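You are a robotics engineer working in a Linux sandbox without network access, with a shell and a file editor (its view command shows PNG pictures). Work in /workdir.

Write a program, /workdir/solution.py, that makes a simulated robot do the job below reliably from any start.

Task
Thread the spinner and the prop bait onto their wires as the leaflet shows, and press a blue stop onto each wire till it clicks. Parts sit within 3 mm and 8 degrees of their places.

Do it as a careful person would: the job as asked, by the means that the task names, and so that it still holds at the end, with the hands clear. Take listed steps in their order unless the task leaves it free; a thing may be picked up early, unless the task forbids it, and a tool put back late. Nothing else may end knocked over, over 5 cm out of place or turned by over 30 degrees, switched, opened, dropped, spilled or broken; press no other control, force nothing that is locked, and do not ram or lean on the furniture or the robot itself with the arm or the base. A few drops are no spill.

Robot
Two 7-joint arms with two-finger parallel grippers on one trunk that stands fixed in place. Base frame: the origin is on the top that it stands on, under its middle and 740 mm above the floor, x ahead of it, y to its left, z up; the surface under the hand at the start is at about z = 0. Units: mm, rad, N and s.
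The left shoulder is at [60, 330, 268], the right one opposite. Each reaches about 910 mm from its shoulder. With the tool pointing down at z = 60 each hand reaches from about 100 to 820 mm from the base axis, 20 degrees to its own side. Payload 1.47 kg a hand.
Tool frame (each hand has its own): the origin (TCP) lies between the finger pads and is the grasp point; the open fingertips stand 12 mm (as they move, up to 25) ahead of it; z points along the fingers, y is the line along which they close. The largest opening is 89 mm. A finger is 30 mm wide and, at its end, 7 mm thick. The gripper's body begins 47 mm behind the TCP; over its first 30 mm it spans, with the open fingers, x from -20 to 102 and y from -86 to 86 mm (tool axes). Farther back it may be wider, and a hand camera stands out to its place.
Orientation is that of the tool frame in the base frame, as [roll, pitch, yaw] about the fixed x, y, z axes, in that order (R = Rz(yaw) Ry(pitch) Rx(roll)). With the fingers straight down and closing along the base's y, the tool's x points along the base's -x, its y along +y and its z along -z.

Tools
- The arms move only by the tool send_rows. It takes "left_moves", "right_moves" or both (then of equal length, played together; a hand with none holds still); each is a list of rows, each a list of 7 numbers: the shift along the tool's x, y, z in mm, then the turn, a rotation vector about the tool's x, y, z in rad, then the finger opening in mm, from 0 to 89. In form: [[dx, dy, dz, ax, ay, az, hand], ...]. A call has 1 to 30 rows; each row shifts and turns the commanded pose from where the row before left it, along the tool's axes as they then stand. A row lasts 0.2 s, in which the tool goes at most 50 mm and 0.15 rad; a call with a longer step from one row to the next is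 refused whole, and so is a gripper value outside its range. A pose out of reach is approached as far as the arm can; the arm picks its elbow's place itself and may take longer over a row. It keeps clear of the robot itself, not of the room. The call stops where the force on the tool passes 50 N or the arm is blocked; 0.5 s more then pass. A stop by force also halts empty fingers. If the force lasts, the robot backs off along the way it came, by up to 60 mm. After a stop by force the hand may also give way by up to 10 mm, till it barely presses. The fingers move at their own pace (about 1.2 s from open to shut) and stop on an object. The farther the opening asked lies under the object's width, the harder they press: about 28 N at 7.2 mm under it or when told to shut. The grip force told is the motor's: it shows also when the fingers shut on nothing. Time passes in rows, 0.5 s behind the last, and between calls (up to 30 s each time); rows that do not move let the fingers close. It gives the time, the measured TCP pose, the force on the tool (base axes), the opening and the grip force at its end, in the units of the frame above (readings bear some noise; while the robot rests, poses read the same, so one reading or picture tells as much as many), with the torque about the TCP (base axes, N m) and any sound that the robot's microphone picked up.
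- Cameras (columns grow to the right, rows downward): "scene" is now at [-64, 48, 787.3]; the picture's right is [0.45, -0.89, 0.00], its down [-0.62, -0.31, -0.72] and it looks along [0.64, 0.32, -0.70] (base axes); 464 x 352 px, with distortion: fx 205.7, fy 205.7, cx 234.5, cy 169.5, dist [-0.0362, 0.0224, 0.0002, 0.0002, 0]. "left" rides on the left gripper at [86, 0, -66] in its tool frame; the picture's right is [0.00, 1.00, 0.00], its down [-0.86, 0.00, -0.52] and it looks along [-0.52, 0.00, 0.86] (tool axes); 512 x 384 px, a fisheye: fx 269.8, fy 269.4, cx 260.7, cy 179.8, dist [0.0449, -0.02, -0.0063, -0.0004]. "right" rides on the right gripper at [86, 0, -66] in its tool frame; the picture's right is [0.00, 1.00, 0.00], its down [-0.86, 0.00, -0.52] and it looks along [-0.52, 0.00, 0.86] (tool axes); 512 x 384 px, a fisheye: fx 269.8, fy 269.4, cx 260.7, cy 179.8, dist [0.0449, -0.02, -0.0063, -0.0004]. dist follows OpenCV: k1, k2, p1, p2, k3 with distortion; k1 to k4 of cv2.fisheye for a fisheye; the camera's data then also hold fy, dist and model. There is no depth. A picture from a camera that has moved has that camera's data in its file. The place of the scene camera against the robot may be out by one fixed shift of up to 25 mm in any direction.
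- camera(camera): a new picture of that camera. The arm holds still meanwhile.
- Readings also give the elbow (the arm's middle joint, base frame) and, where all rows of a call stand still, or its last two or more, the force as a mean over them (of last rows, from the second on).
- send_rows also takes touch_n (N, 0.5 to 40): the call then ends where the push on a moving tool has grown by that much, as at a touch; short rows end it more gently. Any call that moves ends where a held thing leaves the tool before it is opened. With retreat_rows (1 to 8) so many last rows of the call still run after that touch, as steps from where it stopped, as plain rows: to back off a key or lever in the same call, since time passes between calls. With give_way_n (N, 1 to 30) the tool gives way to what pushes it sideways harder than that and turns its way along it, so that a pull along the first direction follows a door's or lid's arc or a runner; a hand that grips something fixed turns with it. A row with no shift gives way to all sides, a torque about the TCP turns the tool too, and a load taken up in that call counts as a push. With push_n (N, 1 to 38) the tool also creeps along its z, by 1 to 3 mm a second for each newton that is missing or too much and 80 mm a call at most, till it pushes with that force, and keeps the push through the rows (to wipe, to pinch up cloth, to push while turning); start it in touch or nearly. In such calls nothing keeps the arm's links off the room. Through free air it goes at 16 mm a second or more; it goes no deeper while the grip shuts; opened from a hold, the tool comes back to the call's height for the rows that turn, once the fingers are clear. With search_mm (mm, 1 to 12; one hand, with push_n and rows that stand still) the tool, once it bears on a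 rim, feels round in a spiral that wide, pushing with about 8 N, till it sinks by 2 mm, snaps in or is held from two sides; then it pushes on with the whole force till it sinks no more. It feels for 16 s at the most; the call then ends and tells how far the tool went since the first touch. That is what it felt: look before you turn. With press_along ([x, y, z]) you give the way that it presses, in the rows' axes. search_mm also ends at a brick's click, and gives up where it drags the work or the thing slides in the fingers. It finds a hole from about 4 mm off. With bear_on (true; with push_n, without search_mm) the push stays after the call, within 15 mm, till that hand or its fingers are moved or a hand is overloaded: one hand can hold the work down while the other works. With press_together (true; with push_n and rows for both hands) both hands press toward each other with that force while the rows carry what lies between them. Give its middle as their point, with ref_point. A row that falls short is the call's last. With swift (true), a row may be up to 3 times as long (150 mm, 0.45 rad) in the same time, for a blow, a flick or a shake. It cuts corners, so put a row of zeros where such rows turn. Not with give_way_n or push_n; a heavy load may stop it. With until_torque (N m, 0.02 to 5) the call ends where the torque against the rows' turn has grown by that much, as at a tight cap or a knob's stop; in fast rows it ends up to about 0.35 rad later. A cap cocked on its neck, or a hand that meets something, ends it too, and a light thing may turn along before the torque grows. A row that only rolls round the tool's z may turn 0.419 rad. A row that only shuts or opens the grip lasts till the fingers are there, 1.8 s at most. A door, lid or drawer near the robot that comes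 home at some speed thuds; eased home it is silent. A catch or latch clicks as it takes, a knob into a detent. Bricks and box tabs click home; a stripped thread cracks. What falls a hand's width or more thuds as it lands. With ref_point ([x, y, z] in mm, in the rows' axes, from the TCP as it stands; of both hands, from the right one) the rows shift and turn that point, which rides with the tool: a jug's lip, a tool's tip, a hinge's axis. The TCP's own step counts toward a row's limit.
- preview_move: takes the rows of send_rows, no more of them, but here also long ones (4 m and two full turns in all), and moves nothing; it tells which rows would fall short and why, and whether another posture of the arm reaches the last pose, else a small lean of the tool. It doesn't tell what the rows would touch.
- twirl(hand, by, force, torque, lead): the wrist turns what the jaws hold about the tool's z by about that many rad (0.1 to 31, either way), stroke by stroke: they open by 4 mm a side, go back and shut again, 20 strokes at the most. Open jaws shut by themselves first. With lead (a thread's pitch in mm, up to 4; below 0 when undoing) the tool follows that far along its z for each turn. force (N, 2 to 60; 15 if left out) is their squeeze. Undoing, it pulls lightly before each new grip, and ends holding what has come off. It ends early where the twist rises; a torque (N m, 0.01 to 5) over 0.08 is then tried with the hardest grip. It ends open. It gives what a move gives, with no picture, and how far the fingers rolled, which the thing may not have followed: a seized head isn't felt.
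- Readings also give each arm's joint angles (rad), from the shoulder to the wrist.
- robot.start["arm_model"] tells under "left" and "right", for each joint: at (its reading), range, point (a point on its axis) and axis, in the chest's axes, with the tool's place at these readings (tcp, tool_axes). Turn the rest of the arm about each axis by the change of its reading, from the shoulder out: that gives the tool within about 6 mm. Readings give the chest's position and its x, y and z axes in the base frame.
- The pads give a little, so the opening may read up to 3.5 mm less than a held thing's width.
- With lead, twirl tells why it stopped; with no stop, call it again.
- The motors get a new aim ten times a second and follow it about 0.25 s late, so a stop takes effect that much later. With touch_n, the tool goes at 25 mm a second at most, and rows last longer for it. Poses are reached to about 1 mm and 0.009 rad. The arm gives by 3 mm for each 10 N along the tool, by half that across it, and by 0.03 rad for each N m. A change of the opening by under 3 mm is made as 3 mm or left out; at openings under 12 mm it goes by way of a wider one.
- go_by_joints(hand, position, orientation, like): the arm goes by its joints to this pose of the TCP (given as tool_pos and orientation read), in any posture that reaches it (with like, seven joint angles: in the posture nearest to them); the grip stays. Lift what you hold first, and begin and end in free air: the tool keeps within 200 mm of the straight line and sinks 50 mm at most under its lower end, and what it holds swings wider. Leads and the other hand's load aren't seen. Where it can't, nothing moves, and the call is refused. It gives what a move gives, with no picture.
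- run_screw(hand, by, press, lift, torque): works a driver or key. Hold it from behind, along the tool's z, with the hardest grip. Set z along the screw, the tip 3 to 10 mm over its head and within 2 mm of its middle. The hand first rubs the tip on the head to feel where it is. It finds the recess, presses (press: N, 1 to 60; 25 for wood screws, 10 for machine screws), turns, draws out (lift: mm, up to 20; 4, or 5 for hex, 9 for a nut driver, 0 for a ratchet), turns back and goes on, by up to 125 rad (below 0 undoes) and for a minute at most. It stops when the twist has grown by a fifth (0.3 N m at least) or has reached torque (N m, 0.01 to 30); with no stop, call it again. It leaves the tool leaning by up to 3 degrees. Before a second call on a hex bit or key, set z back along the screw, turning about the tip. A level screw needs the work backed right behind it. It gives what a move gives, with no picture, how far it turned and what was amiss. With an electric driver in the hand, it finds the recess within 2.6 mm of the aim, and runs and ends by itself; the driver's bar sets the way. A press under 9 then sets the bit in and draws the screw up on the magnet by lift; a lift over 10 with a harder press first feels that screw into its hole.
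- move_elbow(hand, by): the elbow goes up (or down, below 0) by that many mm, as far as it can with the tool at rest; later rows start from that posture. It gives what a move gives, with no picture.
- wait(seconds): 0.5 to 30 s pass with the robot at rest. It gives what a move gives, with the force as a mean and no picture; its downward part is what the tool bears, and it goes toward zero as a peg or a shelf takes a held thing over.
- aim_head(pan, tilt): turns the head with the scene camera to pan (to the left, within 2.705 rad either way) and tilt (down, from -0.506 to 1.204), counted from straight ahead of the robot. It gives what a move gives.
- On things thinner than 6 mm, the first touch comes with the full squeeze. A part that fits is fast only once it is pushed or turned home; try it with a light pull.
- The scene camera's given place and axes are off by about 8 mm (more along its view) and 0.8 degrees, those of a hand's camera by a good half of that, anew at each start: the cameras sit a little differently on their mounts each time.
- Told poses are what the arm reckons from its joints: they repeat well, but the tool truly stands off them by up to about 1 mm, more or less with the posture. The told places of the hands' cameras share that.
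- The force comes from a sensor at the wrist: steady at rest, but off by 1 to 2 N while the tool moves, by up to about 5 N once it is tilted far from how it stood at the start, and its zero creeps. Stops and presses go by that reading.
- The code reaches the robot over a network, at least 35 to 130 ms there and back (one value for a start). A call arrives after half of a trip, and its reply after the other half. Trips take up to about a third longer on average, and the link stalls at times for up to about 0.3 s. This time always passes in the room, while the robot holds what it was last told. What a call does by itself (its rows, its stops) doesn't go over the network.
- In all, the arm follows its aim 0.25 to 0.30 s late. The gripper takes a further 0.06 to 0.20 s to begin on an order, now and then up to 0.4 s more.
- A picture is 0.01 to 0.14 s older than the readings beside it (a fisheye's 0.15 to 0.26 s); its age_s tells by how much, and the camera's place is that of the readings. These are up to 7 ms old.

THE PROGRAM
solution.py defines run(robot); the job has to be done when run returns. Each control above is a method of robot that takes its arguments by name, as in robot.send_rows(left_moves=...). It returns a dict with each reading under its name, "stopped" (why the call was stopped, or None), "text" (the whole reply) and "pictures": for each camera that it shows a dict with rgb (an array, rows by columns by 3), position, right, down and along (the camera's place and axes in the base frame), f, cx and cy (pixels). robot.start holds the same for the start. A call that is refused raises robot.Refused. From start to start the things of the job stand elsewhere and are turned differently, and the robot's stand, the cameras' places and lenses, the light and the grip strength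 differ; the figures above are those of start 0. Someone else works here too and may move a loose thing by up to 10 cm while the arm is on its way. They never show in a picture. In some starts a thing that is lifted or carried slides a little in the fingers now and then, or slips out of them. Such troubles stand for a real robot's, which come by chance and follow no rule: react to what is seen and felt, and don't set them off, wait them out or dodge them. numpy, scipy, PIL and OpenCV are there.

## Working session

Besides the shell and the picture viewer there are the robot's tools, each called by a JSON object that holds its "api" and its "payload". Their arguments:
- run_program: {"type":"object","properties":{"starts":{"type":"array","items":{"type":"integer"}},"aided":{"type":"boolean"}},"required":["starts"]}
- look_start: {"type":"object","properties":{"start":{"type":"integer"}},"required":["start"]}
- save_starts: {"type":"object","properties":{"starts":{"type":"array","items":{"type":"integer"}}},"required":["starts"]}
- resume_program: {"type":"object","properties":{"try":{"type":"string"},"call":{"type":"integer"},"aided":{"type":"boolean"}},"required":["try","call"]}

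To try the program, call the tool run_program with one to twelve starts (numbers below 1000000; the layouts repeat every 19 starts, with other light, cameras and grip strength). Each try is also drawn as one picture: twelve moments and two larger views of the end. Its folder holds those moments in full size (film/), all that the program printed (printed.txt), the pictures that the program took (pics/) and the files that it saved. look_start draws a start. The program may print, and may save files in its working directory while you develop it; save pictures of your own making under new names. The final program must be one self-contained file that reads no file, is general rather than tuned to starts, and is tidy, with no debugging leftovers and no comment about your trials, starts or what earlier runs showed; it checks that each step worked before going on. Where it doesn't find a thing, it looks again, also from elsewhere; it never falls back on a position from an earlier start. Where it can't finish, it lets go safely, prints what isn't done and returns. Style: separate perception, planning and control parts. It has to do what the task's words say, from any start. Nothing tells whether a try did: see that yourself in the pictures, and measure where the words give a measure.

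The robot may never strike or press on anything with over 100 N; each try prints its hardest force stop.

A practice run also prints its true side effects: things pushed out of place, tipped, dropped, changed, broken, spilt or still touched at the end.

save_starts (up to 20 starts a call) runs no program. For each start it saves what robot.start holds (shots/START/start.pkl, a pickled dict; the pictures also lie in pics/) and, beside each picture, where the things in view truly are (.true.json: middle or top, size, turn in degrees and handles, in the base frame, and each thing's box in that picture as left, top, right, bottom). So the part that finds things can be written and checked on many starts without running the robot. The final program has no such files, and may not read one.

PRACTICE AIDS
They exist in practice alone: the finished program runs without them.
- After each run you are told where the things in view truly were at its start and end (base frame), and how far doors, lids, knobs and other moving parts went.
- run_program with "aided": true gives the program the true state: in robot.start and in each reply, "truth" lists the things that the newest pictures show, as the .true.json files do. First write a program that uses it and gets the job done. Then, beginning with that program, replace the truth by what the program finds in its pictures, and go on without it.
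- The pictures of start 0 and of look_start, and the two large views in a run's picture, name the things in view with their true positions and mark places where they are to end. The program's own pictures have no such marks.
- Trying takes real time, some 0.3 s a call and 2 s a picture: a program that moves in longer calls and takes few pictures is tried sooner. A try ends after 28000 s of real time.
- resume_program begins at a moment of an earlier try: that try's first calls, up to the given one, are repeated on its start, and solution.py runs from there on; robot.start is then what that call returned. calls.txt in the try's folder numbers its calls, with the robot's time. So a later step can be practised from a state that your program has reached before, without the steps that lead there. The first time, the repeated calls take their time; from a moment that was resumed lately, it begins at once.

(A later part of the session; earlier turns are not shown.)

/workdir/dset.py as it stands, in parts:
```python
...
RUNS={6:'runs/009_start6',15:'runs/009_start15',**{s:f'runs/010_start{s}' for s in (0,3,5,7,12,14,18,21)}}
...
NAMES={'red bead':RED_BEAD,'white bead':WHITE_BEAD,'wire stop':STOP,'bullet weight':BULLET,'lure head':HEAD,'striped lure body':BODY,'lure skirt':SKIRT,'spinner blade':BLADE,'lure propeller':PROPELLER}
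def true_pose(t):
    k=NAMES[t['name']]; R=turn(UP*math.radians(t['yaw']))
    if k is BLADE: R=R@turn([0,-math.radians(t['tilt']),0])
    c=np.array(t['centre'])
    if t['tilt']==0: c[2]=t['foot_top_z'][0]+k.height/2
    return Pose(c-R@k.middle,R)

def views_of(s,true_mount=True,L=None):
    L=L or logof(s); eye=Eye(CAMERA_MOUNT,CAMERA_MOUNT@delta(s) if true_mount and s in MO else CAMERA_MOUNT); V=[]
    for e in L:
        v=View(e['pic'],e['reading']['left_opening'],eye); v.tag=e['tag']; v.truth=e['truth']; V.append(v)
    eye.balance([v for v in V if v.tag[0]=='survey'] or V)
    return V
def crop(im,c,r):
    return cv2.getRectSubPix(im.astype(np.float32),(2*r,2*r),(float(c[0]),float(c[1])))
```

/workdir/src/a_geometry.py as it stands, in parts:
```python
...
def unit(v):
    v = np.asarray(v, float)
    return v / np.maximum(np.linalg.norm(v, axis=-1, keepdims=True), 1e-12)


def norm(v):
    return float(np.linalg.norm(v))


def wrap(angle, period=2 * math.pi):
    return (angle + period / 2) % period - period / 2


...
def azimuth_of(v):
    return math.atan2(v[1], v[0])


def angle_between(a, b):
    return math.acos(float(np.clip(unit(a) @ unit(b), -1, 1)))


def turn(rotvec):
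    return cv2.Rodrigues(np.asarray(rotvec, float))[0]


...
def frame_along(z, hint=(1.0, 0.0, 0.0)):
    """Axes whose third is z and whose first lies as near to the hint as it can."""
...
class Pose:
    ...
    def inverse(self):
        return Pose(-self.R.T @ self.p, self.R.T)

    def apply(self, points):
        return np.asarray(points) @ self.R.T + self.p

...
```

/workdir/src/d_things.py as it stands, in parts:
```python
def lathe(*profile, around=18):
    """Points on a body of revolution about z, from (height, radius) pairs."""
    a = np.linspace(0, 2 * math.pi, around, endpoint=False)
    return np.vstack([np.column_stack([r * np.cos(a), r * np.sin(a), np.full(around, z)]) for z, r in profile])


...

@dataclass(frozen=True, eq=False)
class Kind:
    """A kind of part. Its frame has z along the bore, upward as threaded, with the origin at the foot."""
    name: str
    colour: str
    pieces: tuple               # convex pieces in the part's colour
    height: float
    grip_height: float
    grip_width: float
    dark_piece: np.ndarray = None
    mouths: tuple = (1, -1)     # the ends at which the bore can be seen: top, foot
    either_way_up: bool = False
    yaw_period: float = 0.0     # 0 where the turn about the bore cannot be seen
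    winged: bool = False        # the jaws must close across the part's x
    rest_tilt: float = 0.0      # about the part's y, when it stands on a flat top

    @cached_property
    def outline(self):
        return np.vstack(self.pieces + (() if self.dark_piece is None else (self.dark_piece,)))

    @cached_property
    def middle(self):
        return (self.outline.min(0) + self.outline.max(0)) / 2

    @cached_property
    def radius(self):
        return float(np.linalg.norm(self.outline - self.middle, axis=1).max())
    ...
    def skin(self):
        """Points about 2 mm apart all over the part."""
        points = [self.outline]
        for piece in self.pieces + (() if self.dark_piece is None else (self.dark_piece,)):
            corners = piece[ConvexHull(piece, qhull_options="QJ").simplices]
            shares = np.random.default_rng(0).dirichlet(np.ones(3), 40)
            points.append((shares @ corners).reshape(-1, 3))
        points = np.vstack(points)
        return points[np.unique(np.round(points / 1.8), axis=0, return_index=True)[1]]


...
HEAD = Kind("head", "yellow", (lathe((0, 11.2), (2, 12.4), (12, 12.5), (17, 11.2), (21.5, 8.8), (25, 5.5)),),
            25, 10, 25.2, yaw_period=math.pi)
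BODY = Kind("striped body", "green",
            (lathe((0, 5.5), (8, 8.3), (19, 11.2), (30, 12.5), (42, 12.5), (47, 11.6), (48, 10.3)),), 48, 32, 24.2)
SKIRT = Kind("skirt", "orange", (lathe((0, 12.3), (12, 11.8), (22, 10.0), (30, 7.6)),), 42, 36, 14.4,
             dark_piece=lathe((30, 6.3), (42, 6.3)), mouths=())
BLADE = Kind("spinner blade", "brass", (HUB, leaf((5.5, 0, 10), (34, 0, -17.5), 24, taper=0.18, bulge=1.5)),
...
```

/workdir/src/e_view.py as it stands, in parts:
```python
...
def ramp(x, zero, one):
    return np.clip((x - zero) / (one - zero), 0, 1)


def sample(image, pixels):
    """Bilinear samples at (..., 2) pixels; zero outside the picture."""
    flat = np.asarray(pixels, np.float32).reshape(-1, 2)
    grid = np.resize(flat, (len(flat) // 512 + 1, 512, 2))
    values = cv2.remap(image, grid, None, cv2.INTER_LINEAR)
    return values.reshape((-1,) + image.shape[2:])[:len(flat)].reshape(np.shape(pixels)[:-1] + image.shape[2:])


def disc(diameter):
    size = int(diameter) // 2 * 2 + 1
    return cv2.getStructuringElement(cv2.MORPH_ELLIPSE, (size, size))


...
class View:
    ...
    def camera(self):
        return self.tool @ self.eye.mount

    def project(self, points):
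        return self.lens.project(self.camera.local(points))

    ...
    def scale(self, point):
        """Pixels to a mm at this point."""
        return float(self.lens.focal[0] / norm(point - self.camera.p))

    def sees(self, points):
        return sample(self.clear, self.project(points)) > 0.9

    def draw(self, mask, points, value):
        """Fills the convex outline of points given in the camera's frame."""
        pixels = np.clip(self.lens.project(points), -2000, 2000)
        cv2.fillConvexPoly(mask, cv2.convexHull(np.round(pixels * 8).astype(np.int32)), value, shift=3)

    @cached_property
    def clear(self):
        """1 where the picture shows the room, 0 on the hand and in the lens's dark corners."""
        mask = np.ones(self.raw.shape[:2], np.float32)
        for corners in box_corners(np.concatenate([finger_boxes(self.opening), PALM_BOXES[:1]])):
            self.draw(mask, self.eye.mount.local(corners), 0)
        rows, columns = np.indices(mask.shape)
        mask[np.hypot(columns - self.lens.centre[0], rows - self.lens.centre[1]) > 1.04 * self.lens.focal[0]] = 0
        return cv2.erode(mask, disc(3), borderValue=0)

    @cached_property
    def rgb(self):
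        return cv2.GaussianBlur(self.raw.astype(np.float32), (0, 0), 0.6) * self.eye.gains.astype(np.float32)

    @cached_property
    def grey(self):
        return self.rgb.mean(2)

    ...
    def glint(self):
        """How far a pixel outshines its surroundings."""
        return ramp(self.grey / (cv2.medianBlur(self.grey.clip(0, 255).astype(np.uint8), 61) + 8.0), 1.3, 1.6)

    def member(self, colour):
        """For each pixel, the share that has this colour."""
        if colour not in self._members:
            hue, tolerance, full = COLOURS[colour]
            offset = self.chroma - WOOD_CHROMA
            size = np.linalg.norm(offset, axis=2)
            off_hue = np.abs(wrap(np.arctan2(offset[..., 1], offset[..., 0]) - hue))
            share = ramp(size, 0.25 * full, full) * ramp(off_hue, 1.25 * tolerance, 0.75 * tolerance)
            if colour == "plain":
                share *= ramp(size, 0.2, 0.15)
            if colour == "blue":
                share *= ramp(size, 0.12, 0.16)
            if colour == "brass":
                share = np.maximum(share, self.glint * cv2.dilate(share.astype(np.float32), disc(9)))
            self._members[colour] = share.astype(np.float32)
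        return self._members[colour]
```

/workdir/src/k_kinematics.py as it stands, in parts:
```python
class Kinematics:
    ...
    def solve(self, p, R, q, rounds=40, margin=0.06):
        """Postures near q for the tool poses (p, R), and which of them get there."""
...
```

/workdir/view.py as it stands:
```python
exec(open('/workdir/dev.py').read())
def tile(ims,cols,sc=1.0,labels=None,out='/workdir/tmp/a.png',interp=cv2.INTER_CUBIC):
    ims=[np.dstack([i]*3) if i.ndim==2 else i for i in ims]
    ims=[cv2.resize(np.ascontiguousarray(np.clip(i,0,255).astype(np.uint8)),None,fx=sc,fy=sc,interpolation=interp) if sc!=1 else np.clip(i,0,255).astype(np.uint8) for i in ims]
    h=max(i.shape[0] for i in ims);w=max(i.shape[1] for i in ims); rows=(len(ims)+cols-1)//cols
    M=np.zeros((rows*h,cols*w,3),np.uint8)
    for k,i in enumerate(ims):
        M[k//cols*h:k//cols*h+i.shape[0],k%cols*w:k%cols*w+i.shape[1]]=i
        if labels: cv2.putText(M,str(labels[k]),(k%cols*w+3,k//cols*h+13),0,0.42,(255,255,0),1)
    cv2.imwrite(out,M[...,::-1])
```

View /workdir/tmp/a.png

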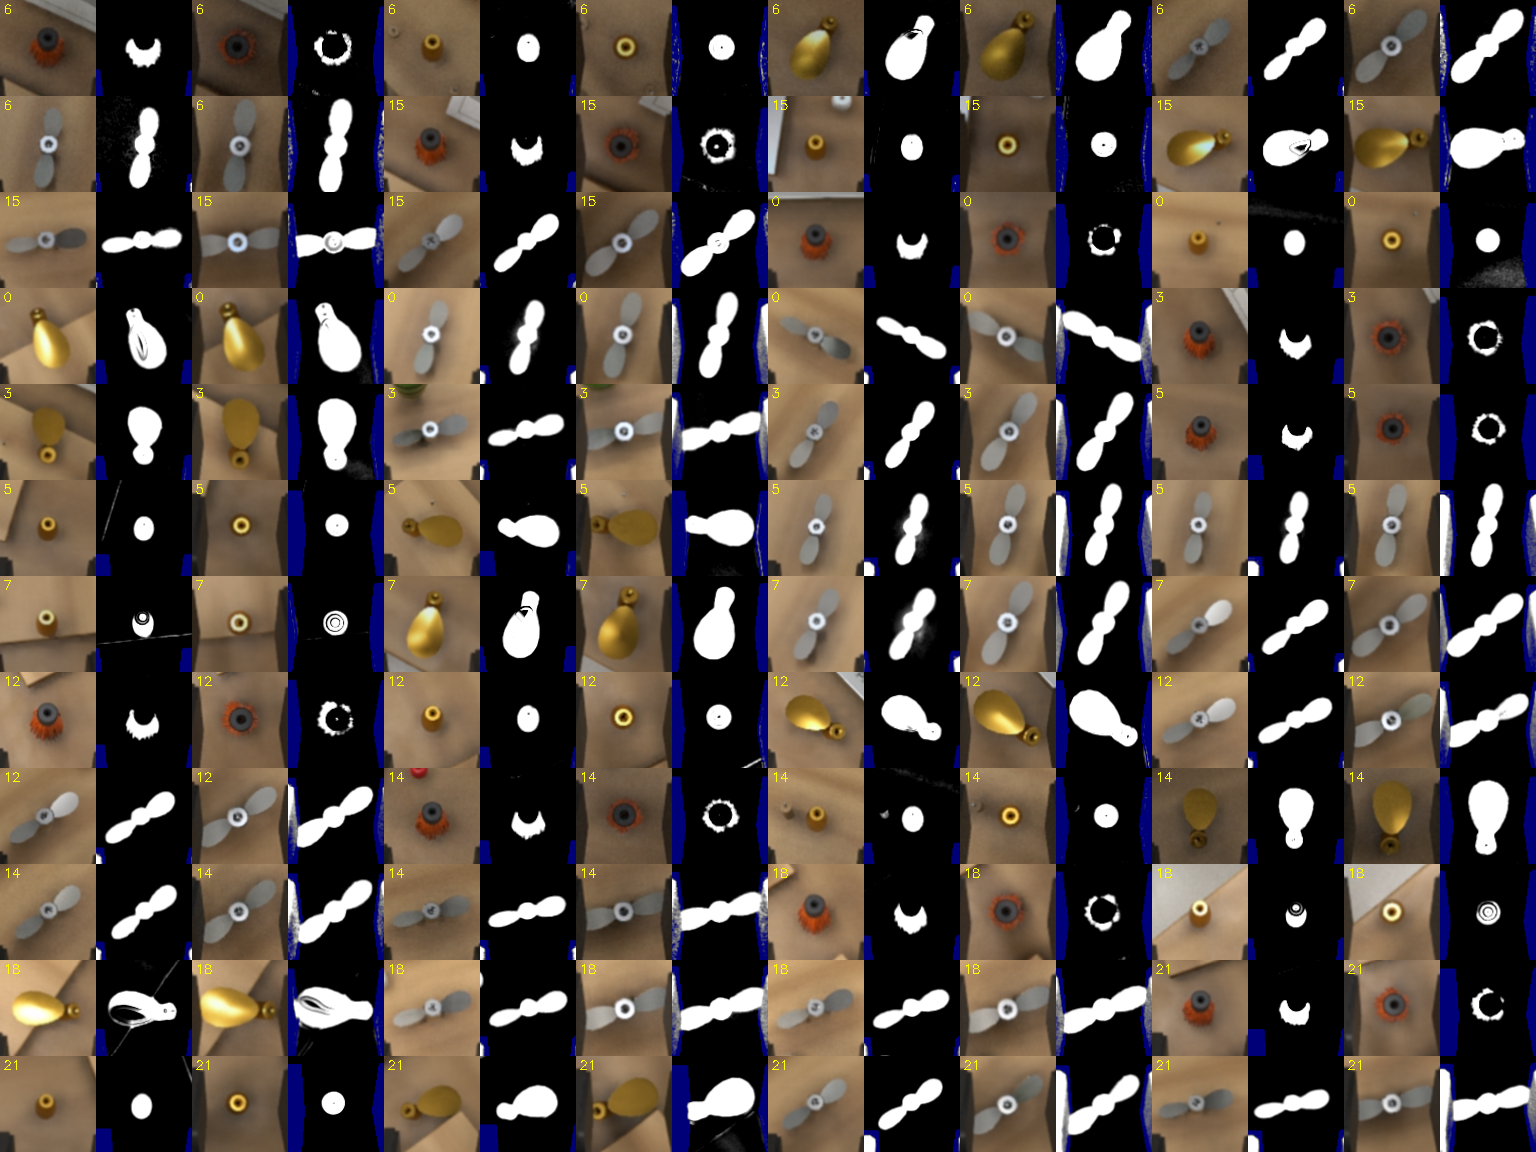

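```bash
cd /workdir && cat > tmp/m2.py <<'EOF'
exec(open('/workdir/dset.py').read())
ims=[];lab=[]
for s in RUNS:
    for v in views_of(s):
        if v.tag[0] in('near','top') and any(w in v.tag[1] for w in ('bead','stop')):
            t=min([t for t in v.truth if t['name']==v.tag[1]],key=lambda t:norm(np.array(t['centre'])-v.tag[2]))
            if t['tilt']<10 and (s not in (6,7,18) ): continue
            k=NAMES[v.tag[1]]; c=v.project(np.array(t['centre'],float)); r=20
            lg=np.log(v.rgb.max(2)+8); bh=cv2.morphologyEx(lg,cv2.MORPH_BLACKHAT,disc(6*v.scale(np.array(t['centre'],float))))
            a=crop(v.rgb,c,r); m=crop(v.member(k.colour),c,r)*120; b=crop(bh,c,r)/0.4*255
            im=np.hstack([a*1.3,np.dstack([b,b,m])]); ims.append(cv2.resize(im,(256,128),interpolation=cv2.INTER_CUBIC)); lab.append((s,t['tilt'],t['yaw']))
tile(ims[:48],6,1,lab)
EOF
python tmp/m2.py
```

```text
(no output)
```

View /workdir/tmp/a.png

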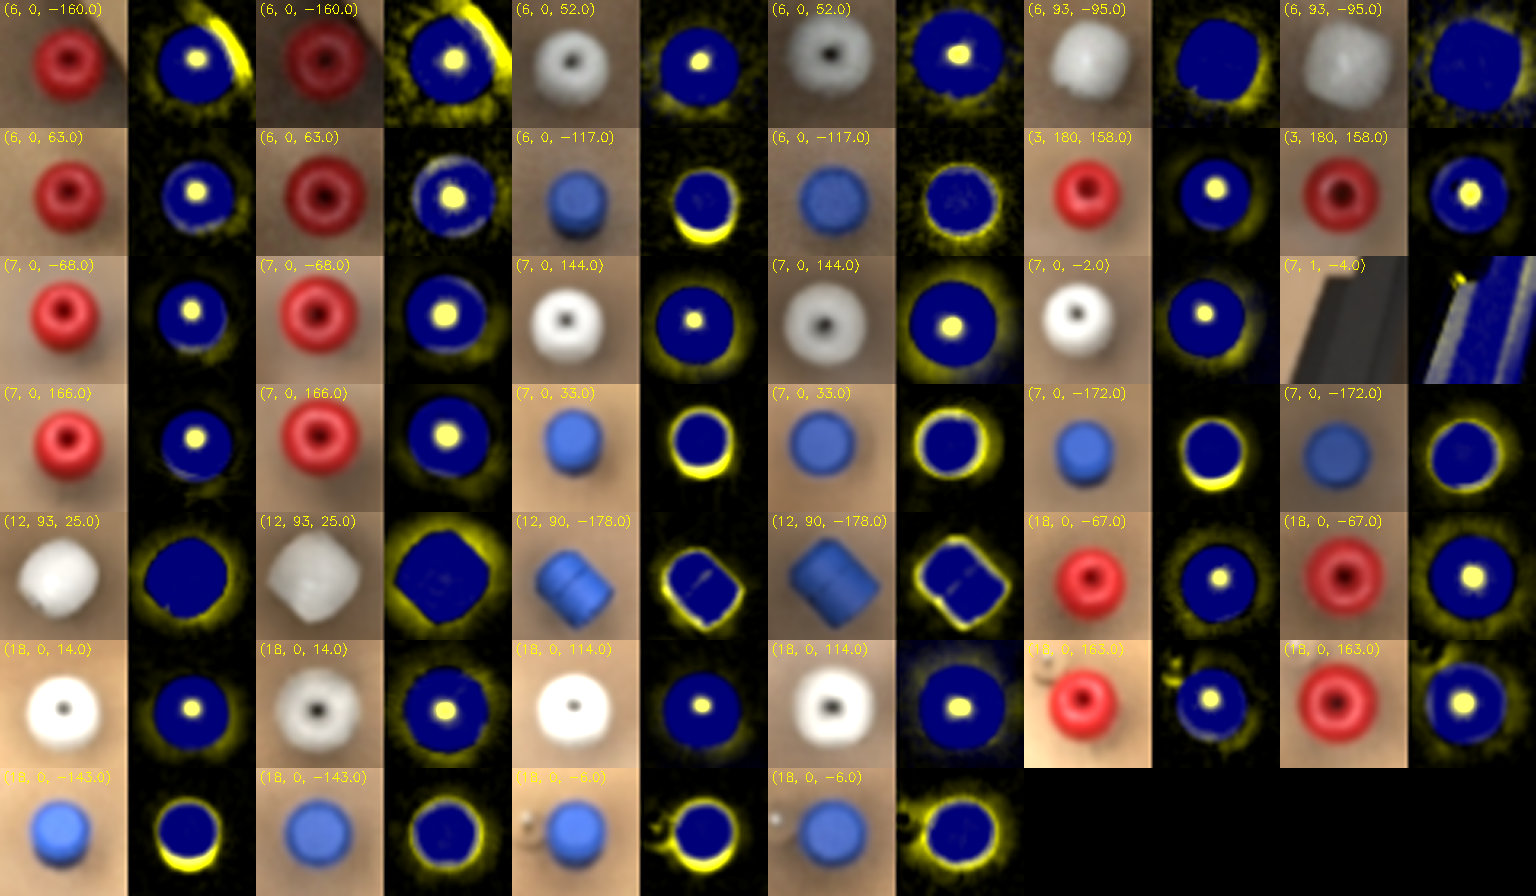

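```bash
cd /workdir && cat > tmp/m3.py <<'EOF'
exec(open('/workdir/dset.py').read())
ims=[];lab=[]
for s in RUNS:
    for v in views_of(s):
        if v.tag[0] in('near','top') and any(w in v.tag[1] for w in ('head','body')):
            t=min([t for t in v.truth if t['name']==v.tag[1]],key=lambda t:norm(np.array(t['centre'])-v.tag[2]))
            k=NAMES[v.tag[1]]; c=v.project(np.array(t['centre'],float)); r=40
            rgb=v.rgb.copy()
            if k is HEAD:
                T=true_pose(t)
                for x in (1,-1): 
                    u=v.project(T.apply([x*17,0,10.5])); cv2.circle(rgb,(int(u[0]),int(u[1])),1,(255,0,0),-1)
            a=crop(rgb,c,r); m=crop(v.member(k.colour),c,r)*255; b=crop(v.member('plain'),c,r)*255
            im=np.hstack([a*1.2,np.dstack([m,m,b])]); ims.append(cv2.resize(im,(256,128),interpolation=cv2.INTER_CUBIC)); lab.append((s,t['tilt'],t['yaw']))
tile(ims[:48],6,1,lab)
EOF
python tmp/m3.py
```

```text
(no output)
```

View /workdir/tmp/a.png

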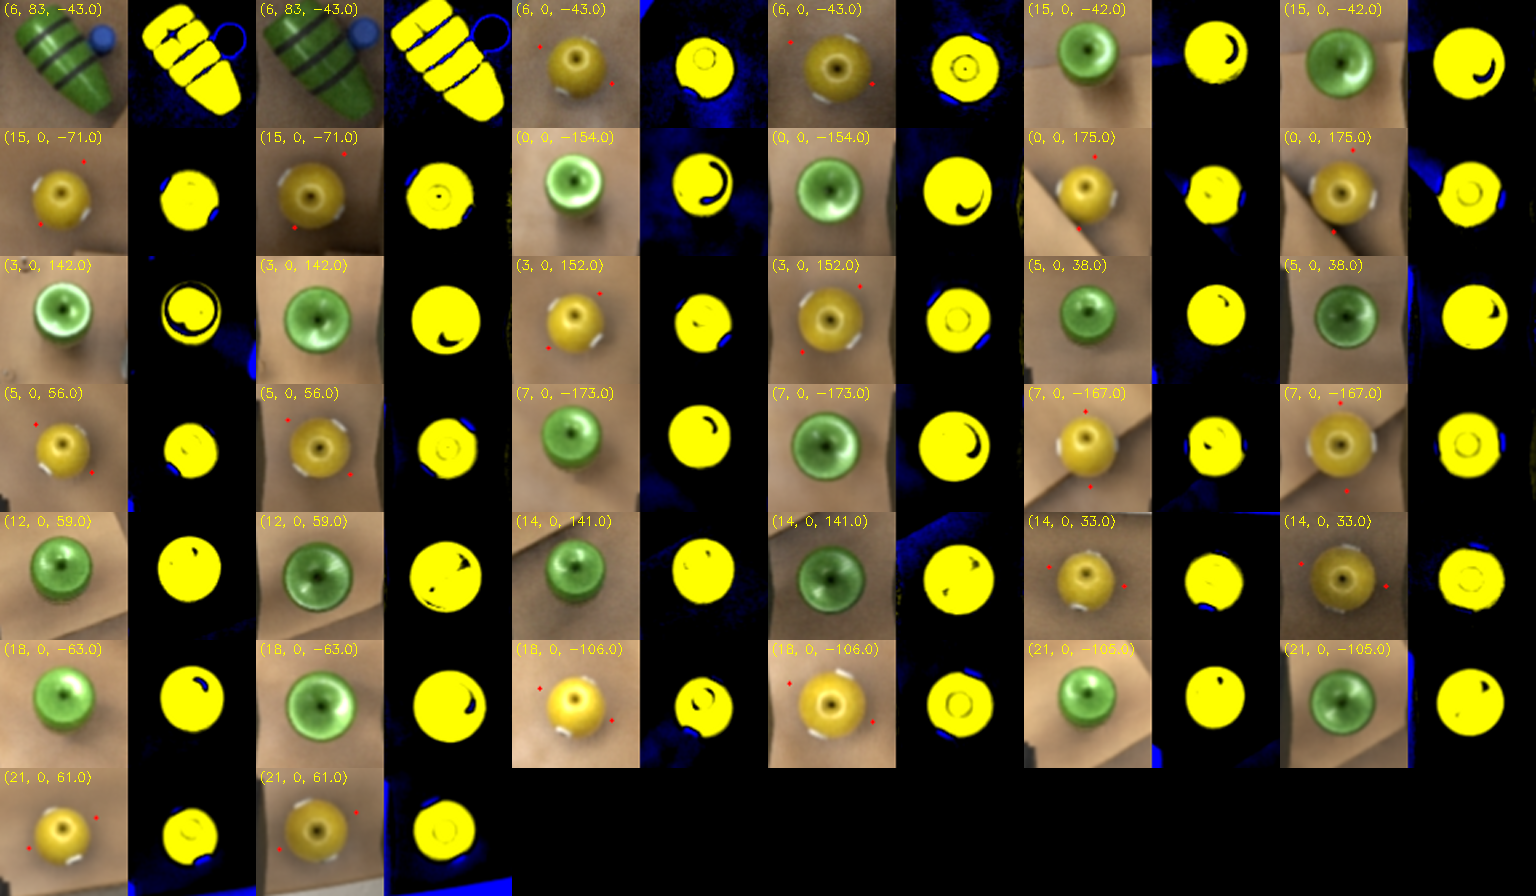

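```bash
cd /workdir && python - <<'EOF'
import re
s=open('src/d_things.py').read()
s=s.replace('''    dark_piece: np.ndarray = None
''','''    marks: tuple = ()           # convex pieces that are white, grey or black
''')
s=s.replace("return np.vstack(self.pieces + (() if self.dark_piece is None else (self.dark_piece,)))","return np.vstack(self.pieces + self.marks)")
s=s.replace("for piece in self.pieces + (() if self.dark_piece is None else (self.dark_piece,)):","for piece in self.pieces + self.marks:")
s=s.replace('''25, 10, 25.2, yaw_period=math.pi)''','''25, 10, 25.2, yaw_period=math.pi,
            marks=tuple(lathe((12, 4), (13.4, 3.6), around=10)[:, [0, 2, 1]] * [1, s, 1] + 10.5 * UP for s in (1, -1)))''')
s=s.replace("(lathe((0, 12.3), (12, 11.8), (22, 10.0), (30, 7.6)),)","(lathe((0, 12.8), (12, 12.0), (22, 10.0), (30, 7.6)),)")
s=s.replace("dark_piece=lathe((30, 6.3), (42, 6.3)), mouths=())","marks=(lathe((30, 6.3), (42, 6.3)),), mouths=())")
s=s.replace('''    @cached_property
    def skin(self):''','''    @cached_property
    def colour_centre(self):
        """The middle of what shows in the part's colour."""
        sizes = [ConvexHull(piece, qhull_options="QJ").area for piece in self.pieces]
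        return np.average([piece.mean(0) for piece in self.pieces], axis=0, weights=sizes)

    @cached_property
    def skin(self):''')
s+='''

@dataclass(frozen=True, eq=False)
class Part:
    """A part as it was seen: its pose, how much of its outline the pictures bear out, and the fit's cost."""
    kind: Kind
    pose: Pose
    match: float = 1.0
    cost: float = 0.0

    @property
    def middle(self):
        return self.pose.apply(self.kind.middle)

    @property
    def axis(self):
        return self.pose.R[:, 2]

    @property
    def skin(self):
        return self.pose.apply(self.kind.skin)

    @property
    def upright(self):
        return (abs(self.axis[2]) if self.kind.either_way_up else self.axis[2]) > 0.6
'''
open('src/d_things.py','w').write(s)
s=open('src/e_view.py').read()
s=s.replace('''        return ramp(self.grey / (cv2.medianBlur(self.grey.clip(0, 255).astype(np.uint8), 61) + 8.0), 1.3, 1.6)
''','''        around = cv2.medianBlur(self.grey.clip(0, 255).astype(np.uint8), 61) + 8.0
        return np.maximum(ramp(self.grey / around, 1.3, 1.6), ramp(self.raw[..., 1].astype(np.float32), 215, 240))
''')
s=s.replace('''            if colour == "brass":
                share = np.maximum(share, self.glint * cv2.dilate(share.astype(np.float32), disc(9)))
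            self._members[colour] = share.astype(np.float32)
''','''            share = share.astype(np.float32)
            if colour in ("brass", "yellow", "green"):
                share = np.maximum(share, self.glint * cv2.morphologyEx(share, cv2.MORPH_CLOSE, disc(13)))
            if colour == "green":
                share = cv2.morphologyEx(share, cv2.MORPH_CLOSE, disc(5))
            self._members[colour] = share.astype(np.float32)
''')
open('src/e_view.py','w').write(s)
EOF
cat > src/f_fit.py <<'EOF'


def coverage(outline, pixels, blur):
    """For each pixel, the share that the convex hull of the outline's points covers."""
    hull = cv2.convexHull(outline.astype(np.float32))[:, 0]
    if len(hull) < 3:
        return np.zeros(len(pixels), np.float32)
    sides = np.roll(hull, -1, 0) - hull
    normals = (sides[:, ::-1] * [1, -1] / np.maximum(np.hypot(*sides.T), 1e-6)[:, None]).astype(np.float32)
    outside = (normals @ pixels.T - (normals * hull).sum(1)[:, None]).max(0)
    return 0.5 - 0.5 * np.tanh(outside / blur)


class Patch:
    """The piece of a view round one part, to be compared with the part's outline in some pose."""

    MOUTH = lathe((0, 2.1), around=8)

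    def __init__(self, view, kind, middle, hidden=None):
        self.view, self.kind, self.camera = view, kind, view.camera
        self.scale = view.scale(middle)
        radius = (kind.radius + 4) * self.scale + 3
        step = 1 if radius < 36 else 2
        offsets = np.arange(-int(radius), int(radius) + 1, step)
        grid = np.stack(np.meshgrid(offsets, offsets), -1).reshape(-1, 2)
        grid = (grid[np.hypot(*grid.T) < radius] + np.round(view.project(middle))).astype(np.float32)
        shown = sample(view.clear if hidden is None else view.clear * (1 - hidden), grid) > 0.9
        self.pixels = grid[shown]
        self.colour = sample(view.member(kind.colour), self.pixels)
        self.plain = sample(view.member("plain"), self.pixels)
        self.weight = step / math.sqrt(0.09 * kind.radius * self.scale)
        self.blur = 0.6 + 0.3 * step

    @cached_property
    def spots(self):
        """Dark spots of a bore's size well inside the part's colour."""
        light = np.log(self.view.rgb.max(2) + 8)
        darkness = cv2.morphologyEx(light, cv2.MORPH_BLACKHAT, disc(max(5, 6 * self.scale)))
        solid = cv2.morphologyEx(self.view.member(self.kind.colour), cv2.MORPH_CLOSE, disc(5 * self.scale))
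        inner = cv2.erode(solid, disc(max(3, 3.5 * self.scale)))
        return sample(ramp(darkness, 0.06, 0.25) * inner, self.pixels)

    def _cover(self, seat, points, blur):
        return coverage(self.view.lens.project(seat.apply(points)), self.pixels, blur)

    def render(self, pose, blur):
        """What the part covers in its own colour, and what its marks cover."""
        seat = self.camera.inverse() @ pose
        body = np.max([self._cover(seat, piece, blur) for piece in self.kind.pieces], 0)
        marks = np.zeros_like(body)
        for mark in self.kind.marks:
            cover = self._cover(seat, mark, blur)
            facing = unit(seat.R @ (mark.mean(0) - self.kind.colour_centre)) @ -unit(seat.apply(mark.mean(0)))
            marks = np.maximum(marks, cover * (1 - body * ramp(facing, 0.1, -0.3)))
        return body * (1 - marks), marks

    def mouths(self, pose):
        seat = self.camera.inverse() @ pose
        shown = np.zeros(len(self.pixels), np.float32)
        for end in self.kind.mouths:
            facing = ramp(-end * seat.R[:, 2] @ unit(seat.p), 0.3, 0.6)
            if facing > 0:
                shown += facing * self._cover(seat, self.MOUTH + UP * (self.kind.height / 2 + end * (
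                    self.kind.height / 2 - 0.5)), 1.0)
        return shown

    def misfit(self, pose, blur=1.0):
        body, marks = self.render(pose, self.blur * blur)
        rows = [body - self.colour]
        if self.kind.marks:
            rows.append(0.7 * (marks - self.plain))
        if self.kind.mouths and self.scale > 0.75:
            rows.append(1.5 * (self.mouths(pose) - self.spots))
        return np.concatenate(rows) * self.weight

    def agreement(self, pose):
        """Pixels that both outline and picture give to the part, and pixels that either does."""
        body, marks = self.render(pose, self.blur)
        near = self.render(pose, 4.0)[0] > 0.12
        seen = np.minimum(self.colour * near, 1 - marks)
        return np.array([np.minimum(body, seen).sum(), np.maximum(body, seen).sum()]) * self.weight ** 2


def descend(residuals, size, steps, rounds):
    """Damped Gauss-Newton from zero; gives the parameters and the sum of squares."""
    x = np.zeros(size)
    r = residuals(x)
    for _ in range(rounds):
        J = np.column_stack([(residuals(x + d) - r) / h for d, h in zip(np.diag(steps), steps)])
        step = -np.linalg.solve(J.T @ J + np.diag(1e-3 / steps ** 2), J.T @ r)
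        for share in (1.6, 0.8, 0.25):
            trial = residuals(x + share * step)
            if trial @ trial < r @ r:
                break
        else:
            break
        x, r = x + share * step, trial
        if (np.abs(share * step) < 0.3 * steps).all():
            break
    return x, float(r @ r)


def refine(kind, patches, guess, shift_doubt, turn_doubt, axes=np.eye(3), rounds=6):
    """Fits a part's pose to the patches. The doubts say how far it may leave the guess along and about the axes."""
    middle = guess.apply(kind.middle)
    doubt = np.concatenate([shift_doubt, turn_doubt])
    free = np.flatnonzero(doubt > 0)
    steps = np.repeat([0.15, 0.015], 3)[free]

    def pose_of(x):
        change = np.zeros(6)
        change[free] = x
        R = turn(axes @ change[3:]) @ guess.R
        return Pose(middle + axes @ change[:3] - R @ kind.middle, R)

    x = np.zeros(len(free))
    for blur, count in ((2.0, 2), (1.0, rounds)):
        def residuals(dx):
            pose = pose_of(x + dx)
            return np.concatenate([patch.misfit(pose, blur) for patch in patches] + [(x + dx) / doubt[free]])
        dx, cost = descend(residuals, len(free), steps, count)
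        x = x + dx
    pose = pose_of(x)
    both, either = np.sum([patch.agreement(pose) for patch in patches], 0)
    return Part(kind, pose, float(both / max(either, 1e-6)), cost)


def resting_axes(kind):
    """The ways in which a part may rest on a level top, each as a list of axes at different turns."""
    def spun(R, period):
        yaws = np.arange(0, period - 0.01, math.pi / 8) if period else [0.0]
        return [turn(UP * yaw) @ R for yaw in yaws]

    ways = {"standing": spun(turn([0, kind.rest_tilt, 0]), kind.yaw_period),
            "lying": spun(turn([math.pi / 2, 0, 0]), math.pi if kind.either_way_up else 2 * math.pi)}
    if not kind.either_way_up:
        ways["inverted"] = spun(turn([math.pi, 0, 0]) @ turn([0, -kind.rest_tilt, 0]), kind.yaw_period)
    return ways


def fit_resting(kind, patches, centre, rounds=6):
    """The best of a part's resting poses, with the middle of its colour near the centre."""
    fits = []
    for way, choices in resting_axes(kind).items():
        guesses = [Pose(centre - R @ kind.colour_centre, R) for R in choices]
        guesses.sort(key=lambda pose: sum(np.square(patch.misfit(pose, 1.5)).sum() for patch in patches))
        lying = way == "lying"
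        lean = 0.2 if kind.winged else 0.03
        for guess in guesses[:2 if lying or kind.winged else 1]:
            doubt = (0.06, 0, 1.0) if lying and not kind.winged else (lean, lean, 1.0 if kind.yaw_period else 0)
            fit = refine(kind, patches, guess, (20, 20, 8), doubt, frame_along(UP, guess.R[:, 0]), rounds)
            fits.append(replace(fit, cost=fit.cost * (1.0 if way == "standing" else 1.08)))
    return min(fits, key=lambda fit: fit.cost)
EOF
cat > tmp/f1.py <<'EOF'
exec(open('/workdir/dset.py').read())
rng=np.random.default_rng(0); E={}
for s in RUNS:
    V=views_of(s)
    for a,b in zip(V,V[1:]):
        if a.tag[0]=='near' and b.tag[0]=='top':
            t=min([t for t in b.truth if t['name']==b.tag[1]],key=lambda t:norm(np.array(t['centre'])-b.tag[2]))
            ta=min([t for t in a.truth if t['name']==b.tag[1]],key=lambda t:norm(np.array(t['centre'])-b.tag[2]))
            if norm(np.array(t['centre'])-ta['centre'])>1 or norm(np.array(t['centre'])-b.tag[2])>10: continue
            k=NAMES[t['name']]; T=true_pose(t); c=(T.apply(k.colour_centre) if t['tilt']<45 else np.array(t['centre']))+rng.normal(size=3)*[1.2,1.2,2]
            t0=time.time(); P=[Patch(v,k,np.array(t['centre'])+rng.normal(size=3)) for v in (a,b)]
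            f=fit_resting(k,P,c); e=f.middle-(T.apply(k.middle) if t['tilt']<45 else t['centre']); tilt=math.degrees(angle_between(f.axis,UP)); dy=wrap(azimuth_of(f.pose.R[:,0])-math.radians(t['yaw']),k.yaw_period) if k.yaw_period else 0
            E.setdefault(k.name,[]).append([*e,tilt-t['tilt'] if t['tilt']<170 else 0,math.degrees(dy),f.match,time.time()-t0])
            if abs(e).max()>1.5 or (abs(tilt-t['tilt'])>5) or abs(dy)>0.1 or f.match<0.8 or t['tilt']>45: print(s,k.name,e,'tilt',round(tilt),t['tilt'],'dyaw',round(math.degrees(dy)),round(f.match,2),round(f.cost))
for n,v in E.items(): print('%14s'%n,np.median(v,0),1.48*np.median(np.abs(v-np.median(v,0)),0))
EOF
python tmp/f1.py
```

```text
6 skirt [1.257 0.405 4.225] tilt 1 0 dyaw 0 0.68 199
6 bullet weight [ 0.157 -0.621  1.613] tilt 1 0 dyaw 0 0.9 71
6 red bead [-0.881 -0.616 -1.981] tilt 1 0 dyaw 0 0.84 78
6 white bead [-0.554 -1.391 -7.052] tilt 1 0 dyaw 0 0.8 110
6 propeller [ 0.367 -0.59  -2.331] tilt 1 0 dyaw -1 0.84 88
6 white bead [-0.36  -0.785  4.514] tilt 94 93 dyaw 0 0.88 52
6 striped body [-0.461 -1.942  1.612] tilt 89 83 dyaw 0 0.93 669
6 head [ 0.67  -1.565  1.538] tilt 1 0 dyaw 1 0.86 135
6 stop [-0.468 -1.723 -2.044] tilt 0 0 dyaw 0 0.91 15
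15 skirt [-0.231  1.189  0.745] tilt 0 0 dyaw 0 0.76 126
15 bullet weight [-0.577  0.626 -3.059] tilt 1 0 dyaw 0 0.85 52
15 spinner blade [-0.592  1.848  0.776] tilt 24 23 dyaw 1 0.86 153
15 white bead [-0.996  1.05   2.283] tilt 2 0 dyaw 0 0.83 111
15 propeller [0.41  1.715 0.912] tilt 3 0 dyaw -1 0.86 60
15 white bead [0.295 1.409 6.289] tilt 1 0 dyaw 0 0.91 37
15 striped body [1.028 1.532 3.048] tilt 3 0 dyaw 0 0.92 50
15 red bead [-0.32   1.686 -4.324] tilt 1 0 dyaw 0 0.84 99
15 head [-0.126  2.85  -3.881] tilt 2 0 dyaw -1 0.89 96
15 propeller [0.913 1.79  0.408] tilt 1 0 dyaw -1 0.87 68
15 stop [ 1.491  1.856 -1.544] tilt 3 0 dyaw 0 0.75 86
15 stop [-0.308  1.792  3.496] tilt 2 0 dyaw 0 0.92 12
0 skirt [ 0.674 -0.423 -2.542] tilt 0 0 dyaw 0 0.66 82
0 bullet weight [-0.068  0.821 -2.721] tilt 1 0 dyaw 0 0.87 54
0 red bead [-0.126  0.692 -1.836] tilt 1 0 dyaw 0 0.88 62
0 spinner blade [-1.377 -0.056  1.52 ] tilt 38 39 dyaw -1 0.91 108
0 white bead [-0.674  0.2    1.814] tilt 1 0 dyaw 0 0.83 120
0 stop [-0.223 -0.35   2.056] tilt 1 0 dyaw 0 0.92 8
0 stop [-0.607  0.37   2.626] tilt 2 0 dyaw 0 0.92 9
3 skirt [-1.169  0.878 -1.279] tilt 1 0 dyaw 0 0.71 78
3 red bead [-1.112  1.486 -3.944] tilt 1 0 dyaw 0 0.84 95
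3 white bead [-0.195 -0.33  -3.099] tilt 1 0 dyaw 0 0.87 52
3 propeller [-0.653 -0.463  2.679] tilt 6 0 dyaw 0 0.87 96
3 white bead [-1.427  0.291  2.035] tilt 1 0 dyaw 0 0.87 47
3 red bead [-0.694  0.342 -0.196] tilt 0 180 dyaw 0 0.91 39
3 head [-0.2    0.63  -2.513] tilt 2 0 dyaw -1 0.94 31
3 stop [ 1.031  0.68  -2.026] tilt 2 0 dyaw 0 0.88 25
3 stop [-0.491 -1.111 -2.595] tilt 0 0 dyaw 0 0.9 12
5 skirt [ 1.668 -1.955 -6.028] tilt 1 0 dyaw 0 0.71 57
5 bullet weight [ 1.178 -0.929 -4.836] tilt 1 0 dyaw 0 0.88 63
5 red bead [-0.546 -1.35  -5.871] tilt 0 0 dyaw 0 0.86 59
5 spinner blade [ 0.438 -1.142 -7.355] tilt 29 23 dyaw -2 0.91 97
5 white bead [-0.185  1.068 -5.028] tilt 1 0 dyaw 0 0.78 129
5 propeller [ 1.011  1.53  -6.136] tilt 4 0 dyaw 0 0.82 83
5 white bead [ 0.592 -0.434 -2.665] tilt 1 0 dyaw 0 0.88 51
5 striped body [ 0.503 -0.682 -6.585] tilt 1 0 dyaw 0 0.91 73
5 red bead [  0.896  -0.435 -10.145] tilt 0 0 dyaw 0 0.87 62
5 head [ 0.072  0.238 -3.693] tilt 2 0 dyaw -1 0.91 42
5 propeller [ 0.41   1.857 -1.174] tilt 3 0 dyaw 0 0.86 67
5 stop [ 1.304  0.6   -2.667] tilt 2 0 dyaw 0 0.9 15
7 bullet weight [ 0.183  0.63  -1.072] tilt 1 0 dyaw 0 0.71 119
7 spinner blade [-0.166  2.151  0.724] tilt 24 23 dyaw 0 0.87 151
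7 white bead [-0.29   1.911  0.584] tilt 2 0 dyaw 0 0.84 80
7 striped body [1.271 1.427 2.506] tilt 3 0 dyaw 0 0.95 48
7 red bead [ 0.301  1.901 -4.722] tilt 1 0 dyaw 0 0.86 79
7 propeller [ 0.974  0.955 -2.869] tilt 4 0 dyaw 0 0.84 92
7 stop [0.587 1.239 1.985] tilt 2 0 dyaw 0 0.87 29
7 stop [0.167 1.754 1.691] tilt 1 0 dyaw 0 0.91 14
12 skirt [ 0.994  0.567 -1.633] tilt 1 0 dyaw 0 0.7 72
12 spinner blade [0.452 1.141 2.661] tilt 21 23 dyaw 2 0.92 133
12 white bead [ 0.852  0.673 -3.183] tilt 2 0 dyaw 0 0.9 50
12 white bead [-0.05   1.075 -0.446] tilt 93 93 dyaw 0 0.93 13
12 red bead [0.417 1.204 3.218] tilt 1 0 dyaw 0 0.92 51
12 propeller [ 1.817  0.801 -0.294] tilt 4 0 dyaw -1 0.86 86
12 stop [1.714 1.146 2.44 ] tilt 2 0 dyaw 0 0.87 35
12 stop [ 0.812  1.122 -5.753] tilt 88 90 dyaw 0 0.89 31
14 skirt [ 0.361 -0.47  -7.429] tilt 0 0 dyaw 0 0.72 53
14 bullet weight [-0.65  -0.816 -4.247] tilt 1 0 dyaw 0 0.87 62
14 white bead [ 0.07  -0.078 -2.382] tilt 2 0 dyaw 0 0.87 148
14 white bead [ 0.095  0.025 -4.693] tilt 1 0 dyaw 0 0.86 55
14 red bead [ 0.544 -0.175 -3.485] tilt 1 0 dyaw 0 0.85 97
14 head [-0.592  1.296 -1.932] tilt 2 0 dyaw 81 0.91 65
14 stop [-0.729 -0.262  2.813] tilt 2 0 dyaw 0 0.91 22
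18 skirt [ 0.433  0.968 -0.742] tilt 1 0 dyaw 0 0.69 77
18 bullet weight [ 0.27  -0.479 -5.971] tilt 1 0 dyaw 0 0.7 97
18 red bead [-0.204  0.577 -4.486] tilt 1 0 dyaw 0 0.85 68
18 spinner blade [-0.468  1.584  1.232] tilt 41 39 dyaw -9 0.73 341
18 white bead [-0.523  1.144 -3.454] tilt 1 0 dyaw 0 0.94 20
18 white bead [-0.708  0.311 -2.86 ] tilt 1 0 dyaw 0 0.81 112
18 head [-0.105  0.078 -2.188] tilt 2 0 dyaw 1 0.93 36
21 skirt [ 2.335  0.578 -2.644] tilt 1 0 dyaw 0 0.68 92
21 bullet weight [ 1.504  0.266 -4.842] tilt 1 0 dyaw 0 0.89 45
21 spinner blade [ 1.277 -0.664 -5.738] tilt 30 23 dyaw -3 0.89 121
21 white bead [ 0.803 -1.089 -5.098] tilt 1 0 dyaw 0 0.91 35
21 propeller [0.743 0.672 3.048] tilt 4 0 dyaw 0 0.87 54
21 red bead [0.258 0.877 3.14 ] tilt 1 0 dyaw 0 0.88 54
21 head [ 1.043  0.095 -6.175] tilt 1 0 dyaw 0 0.94 57
21 propeller [ 1.387  0.776 -0.017] tilt 7 0 dyaw 0 0.85 80
21 stop [0.988 1.935 5.532] tilt 3 0 dyaw 0 0.9 17
21 stop [ 0.836 -0.216 -6.459] tilt 0 0 dyaw 0 0.91 15
         skirt [ 0.674  0.567 -1.633  0.665  0.     0.696  0.116] [0.862 0.593 1.496 0.428 0.    0.024 0.004]
 bullet weight [ 0.183  0.266 -3.059  0.947  0.     0.873  0.147] [1.126 0.822 2.64  0.326 0.    0.025 0.002]
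      red bead [-0.165  0.686 -1.424  0.786  0.     0.878  0.103] [0.763 0.843 3.537 0.543 0.    0.051 0.003]
 spinner blade [ 0.072  0.123  0.75   1.322 -0.43   0.89   0.237] [0.629 1.335 0.927 2.27  2.439 0.032 0.011]
    white bead [-0.195  0.291 -2.382  1.222  0.     0.873  0.09 ] [0.486 1.074 3.42  0.401 0.    0.051 0.003]
     propeller [ 0.377  0.616  0.082  3.418 -0.444  0.859  0.165] [0.828 0.637 1.568 1.182 0.617 0.018 0.014]
  striped body [0.312 0.466 0.262 1.104 0.    0.93  0.142] [1.102 1.218 1.973 0.962 0.    0.009 0.007]
          head [-0.105  0.63  -2.188  1.571  0.357  0.916  0.238] [0.72  0.792 2.507 0.547 1.408 0.021 0.011]
          stop [0.167 0.6   0.143 1.522 0.    0.906 0.108] [0.956 1.207 3.237 0.639 0.    0.012 0.005]
```

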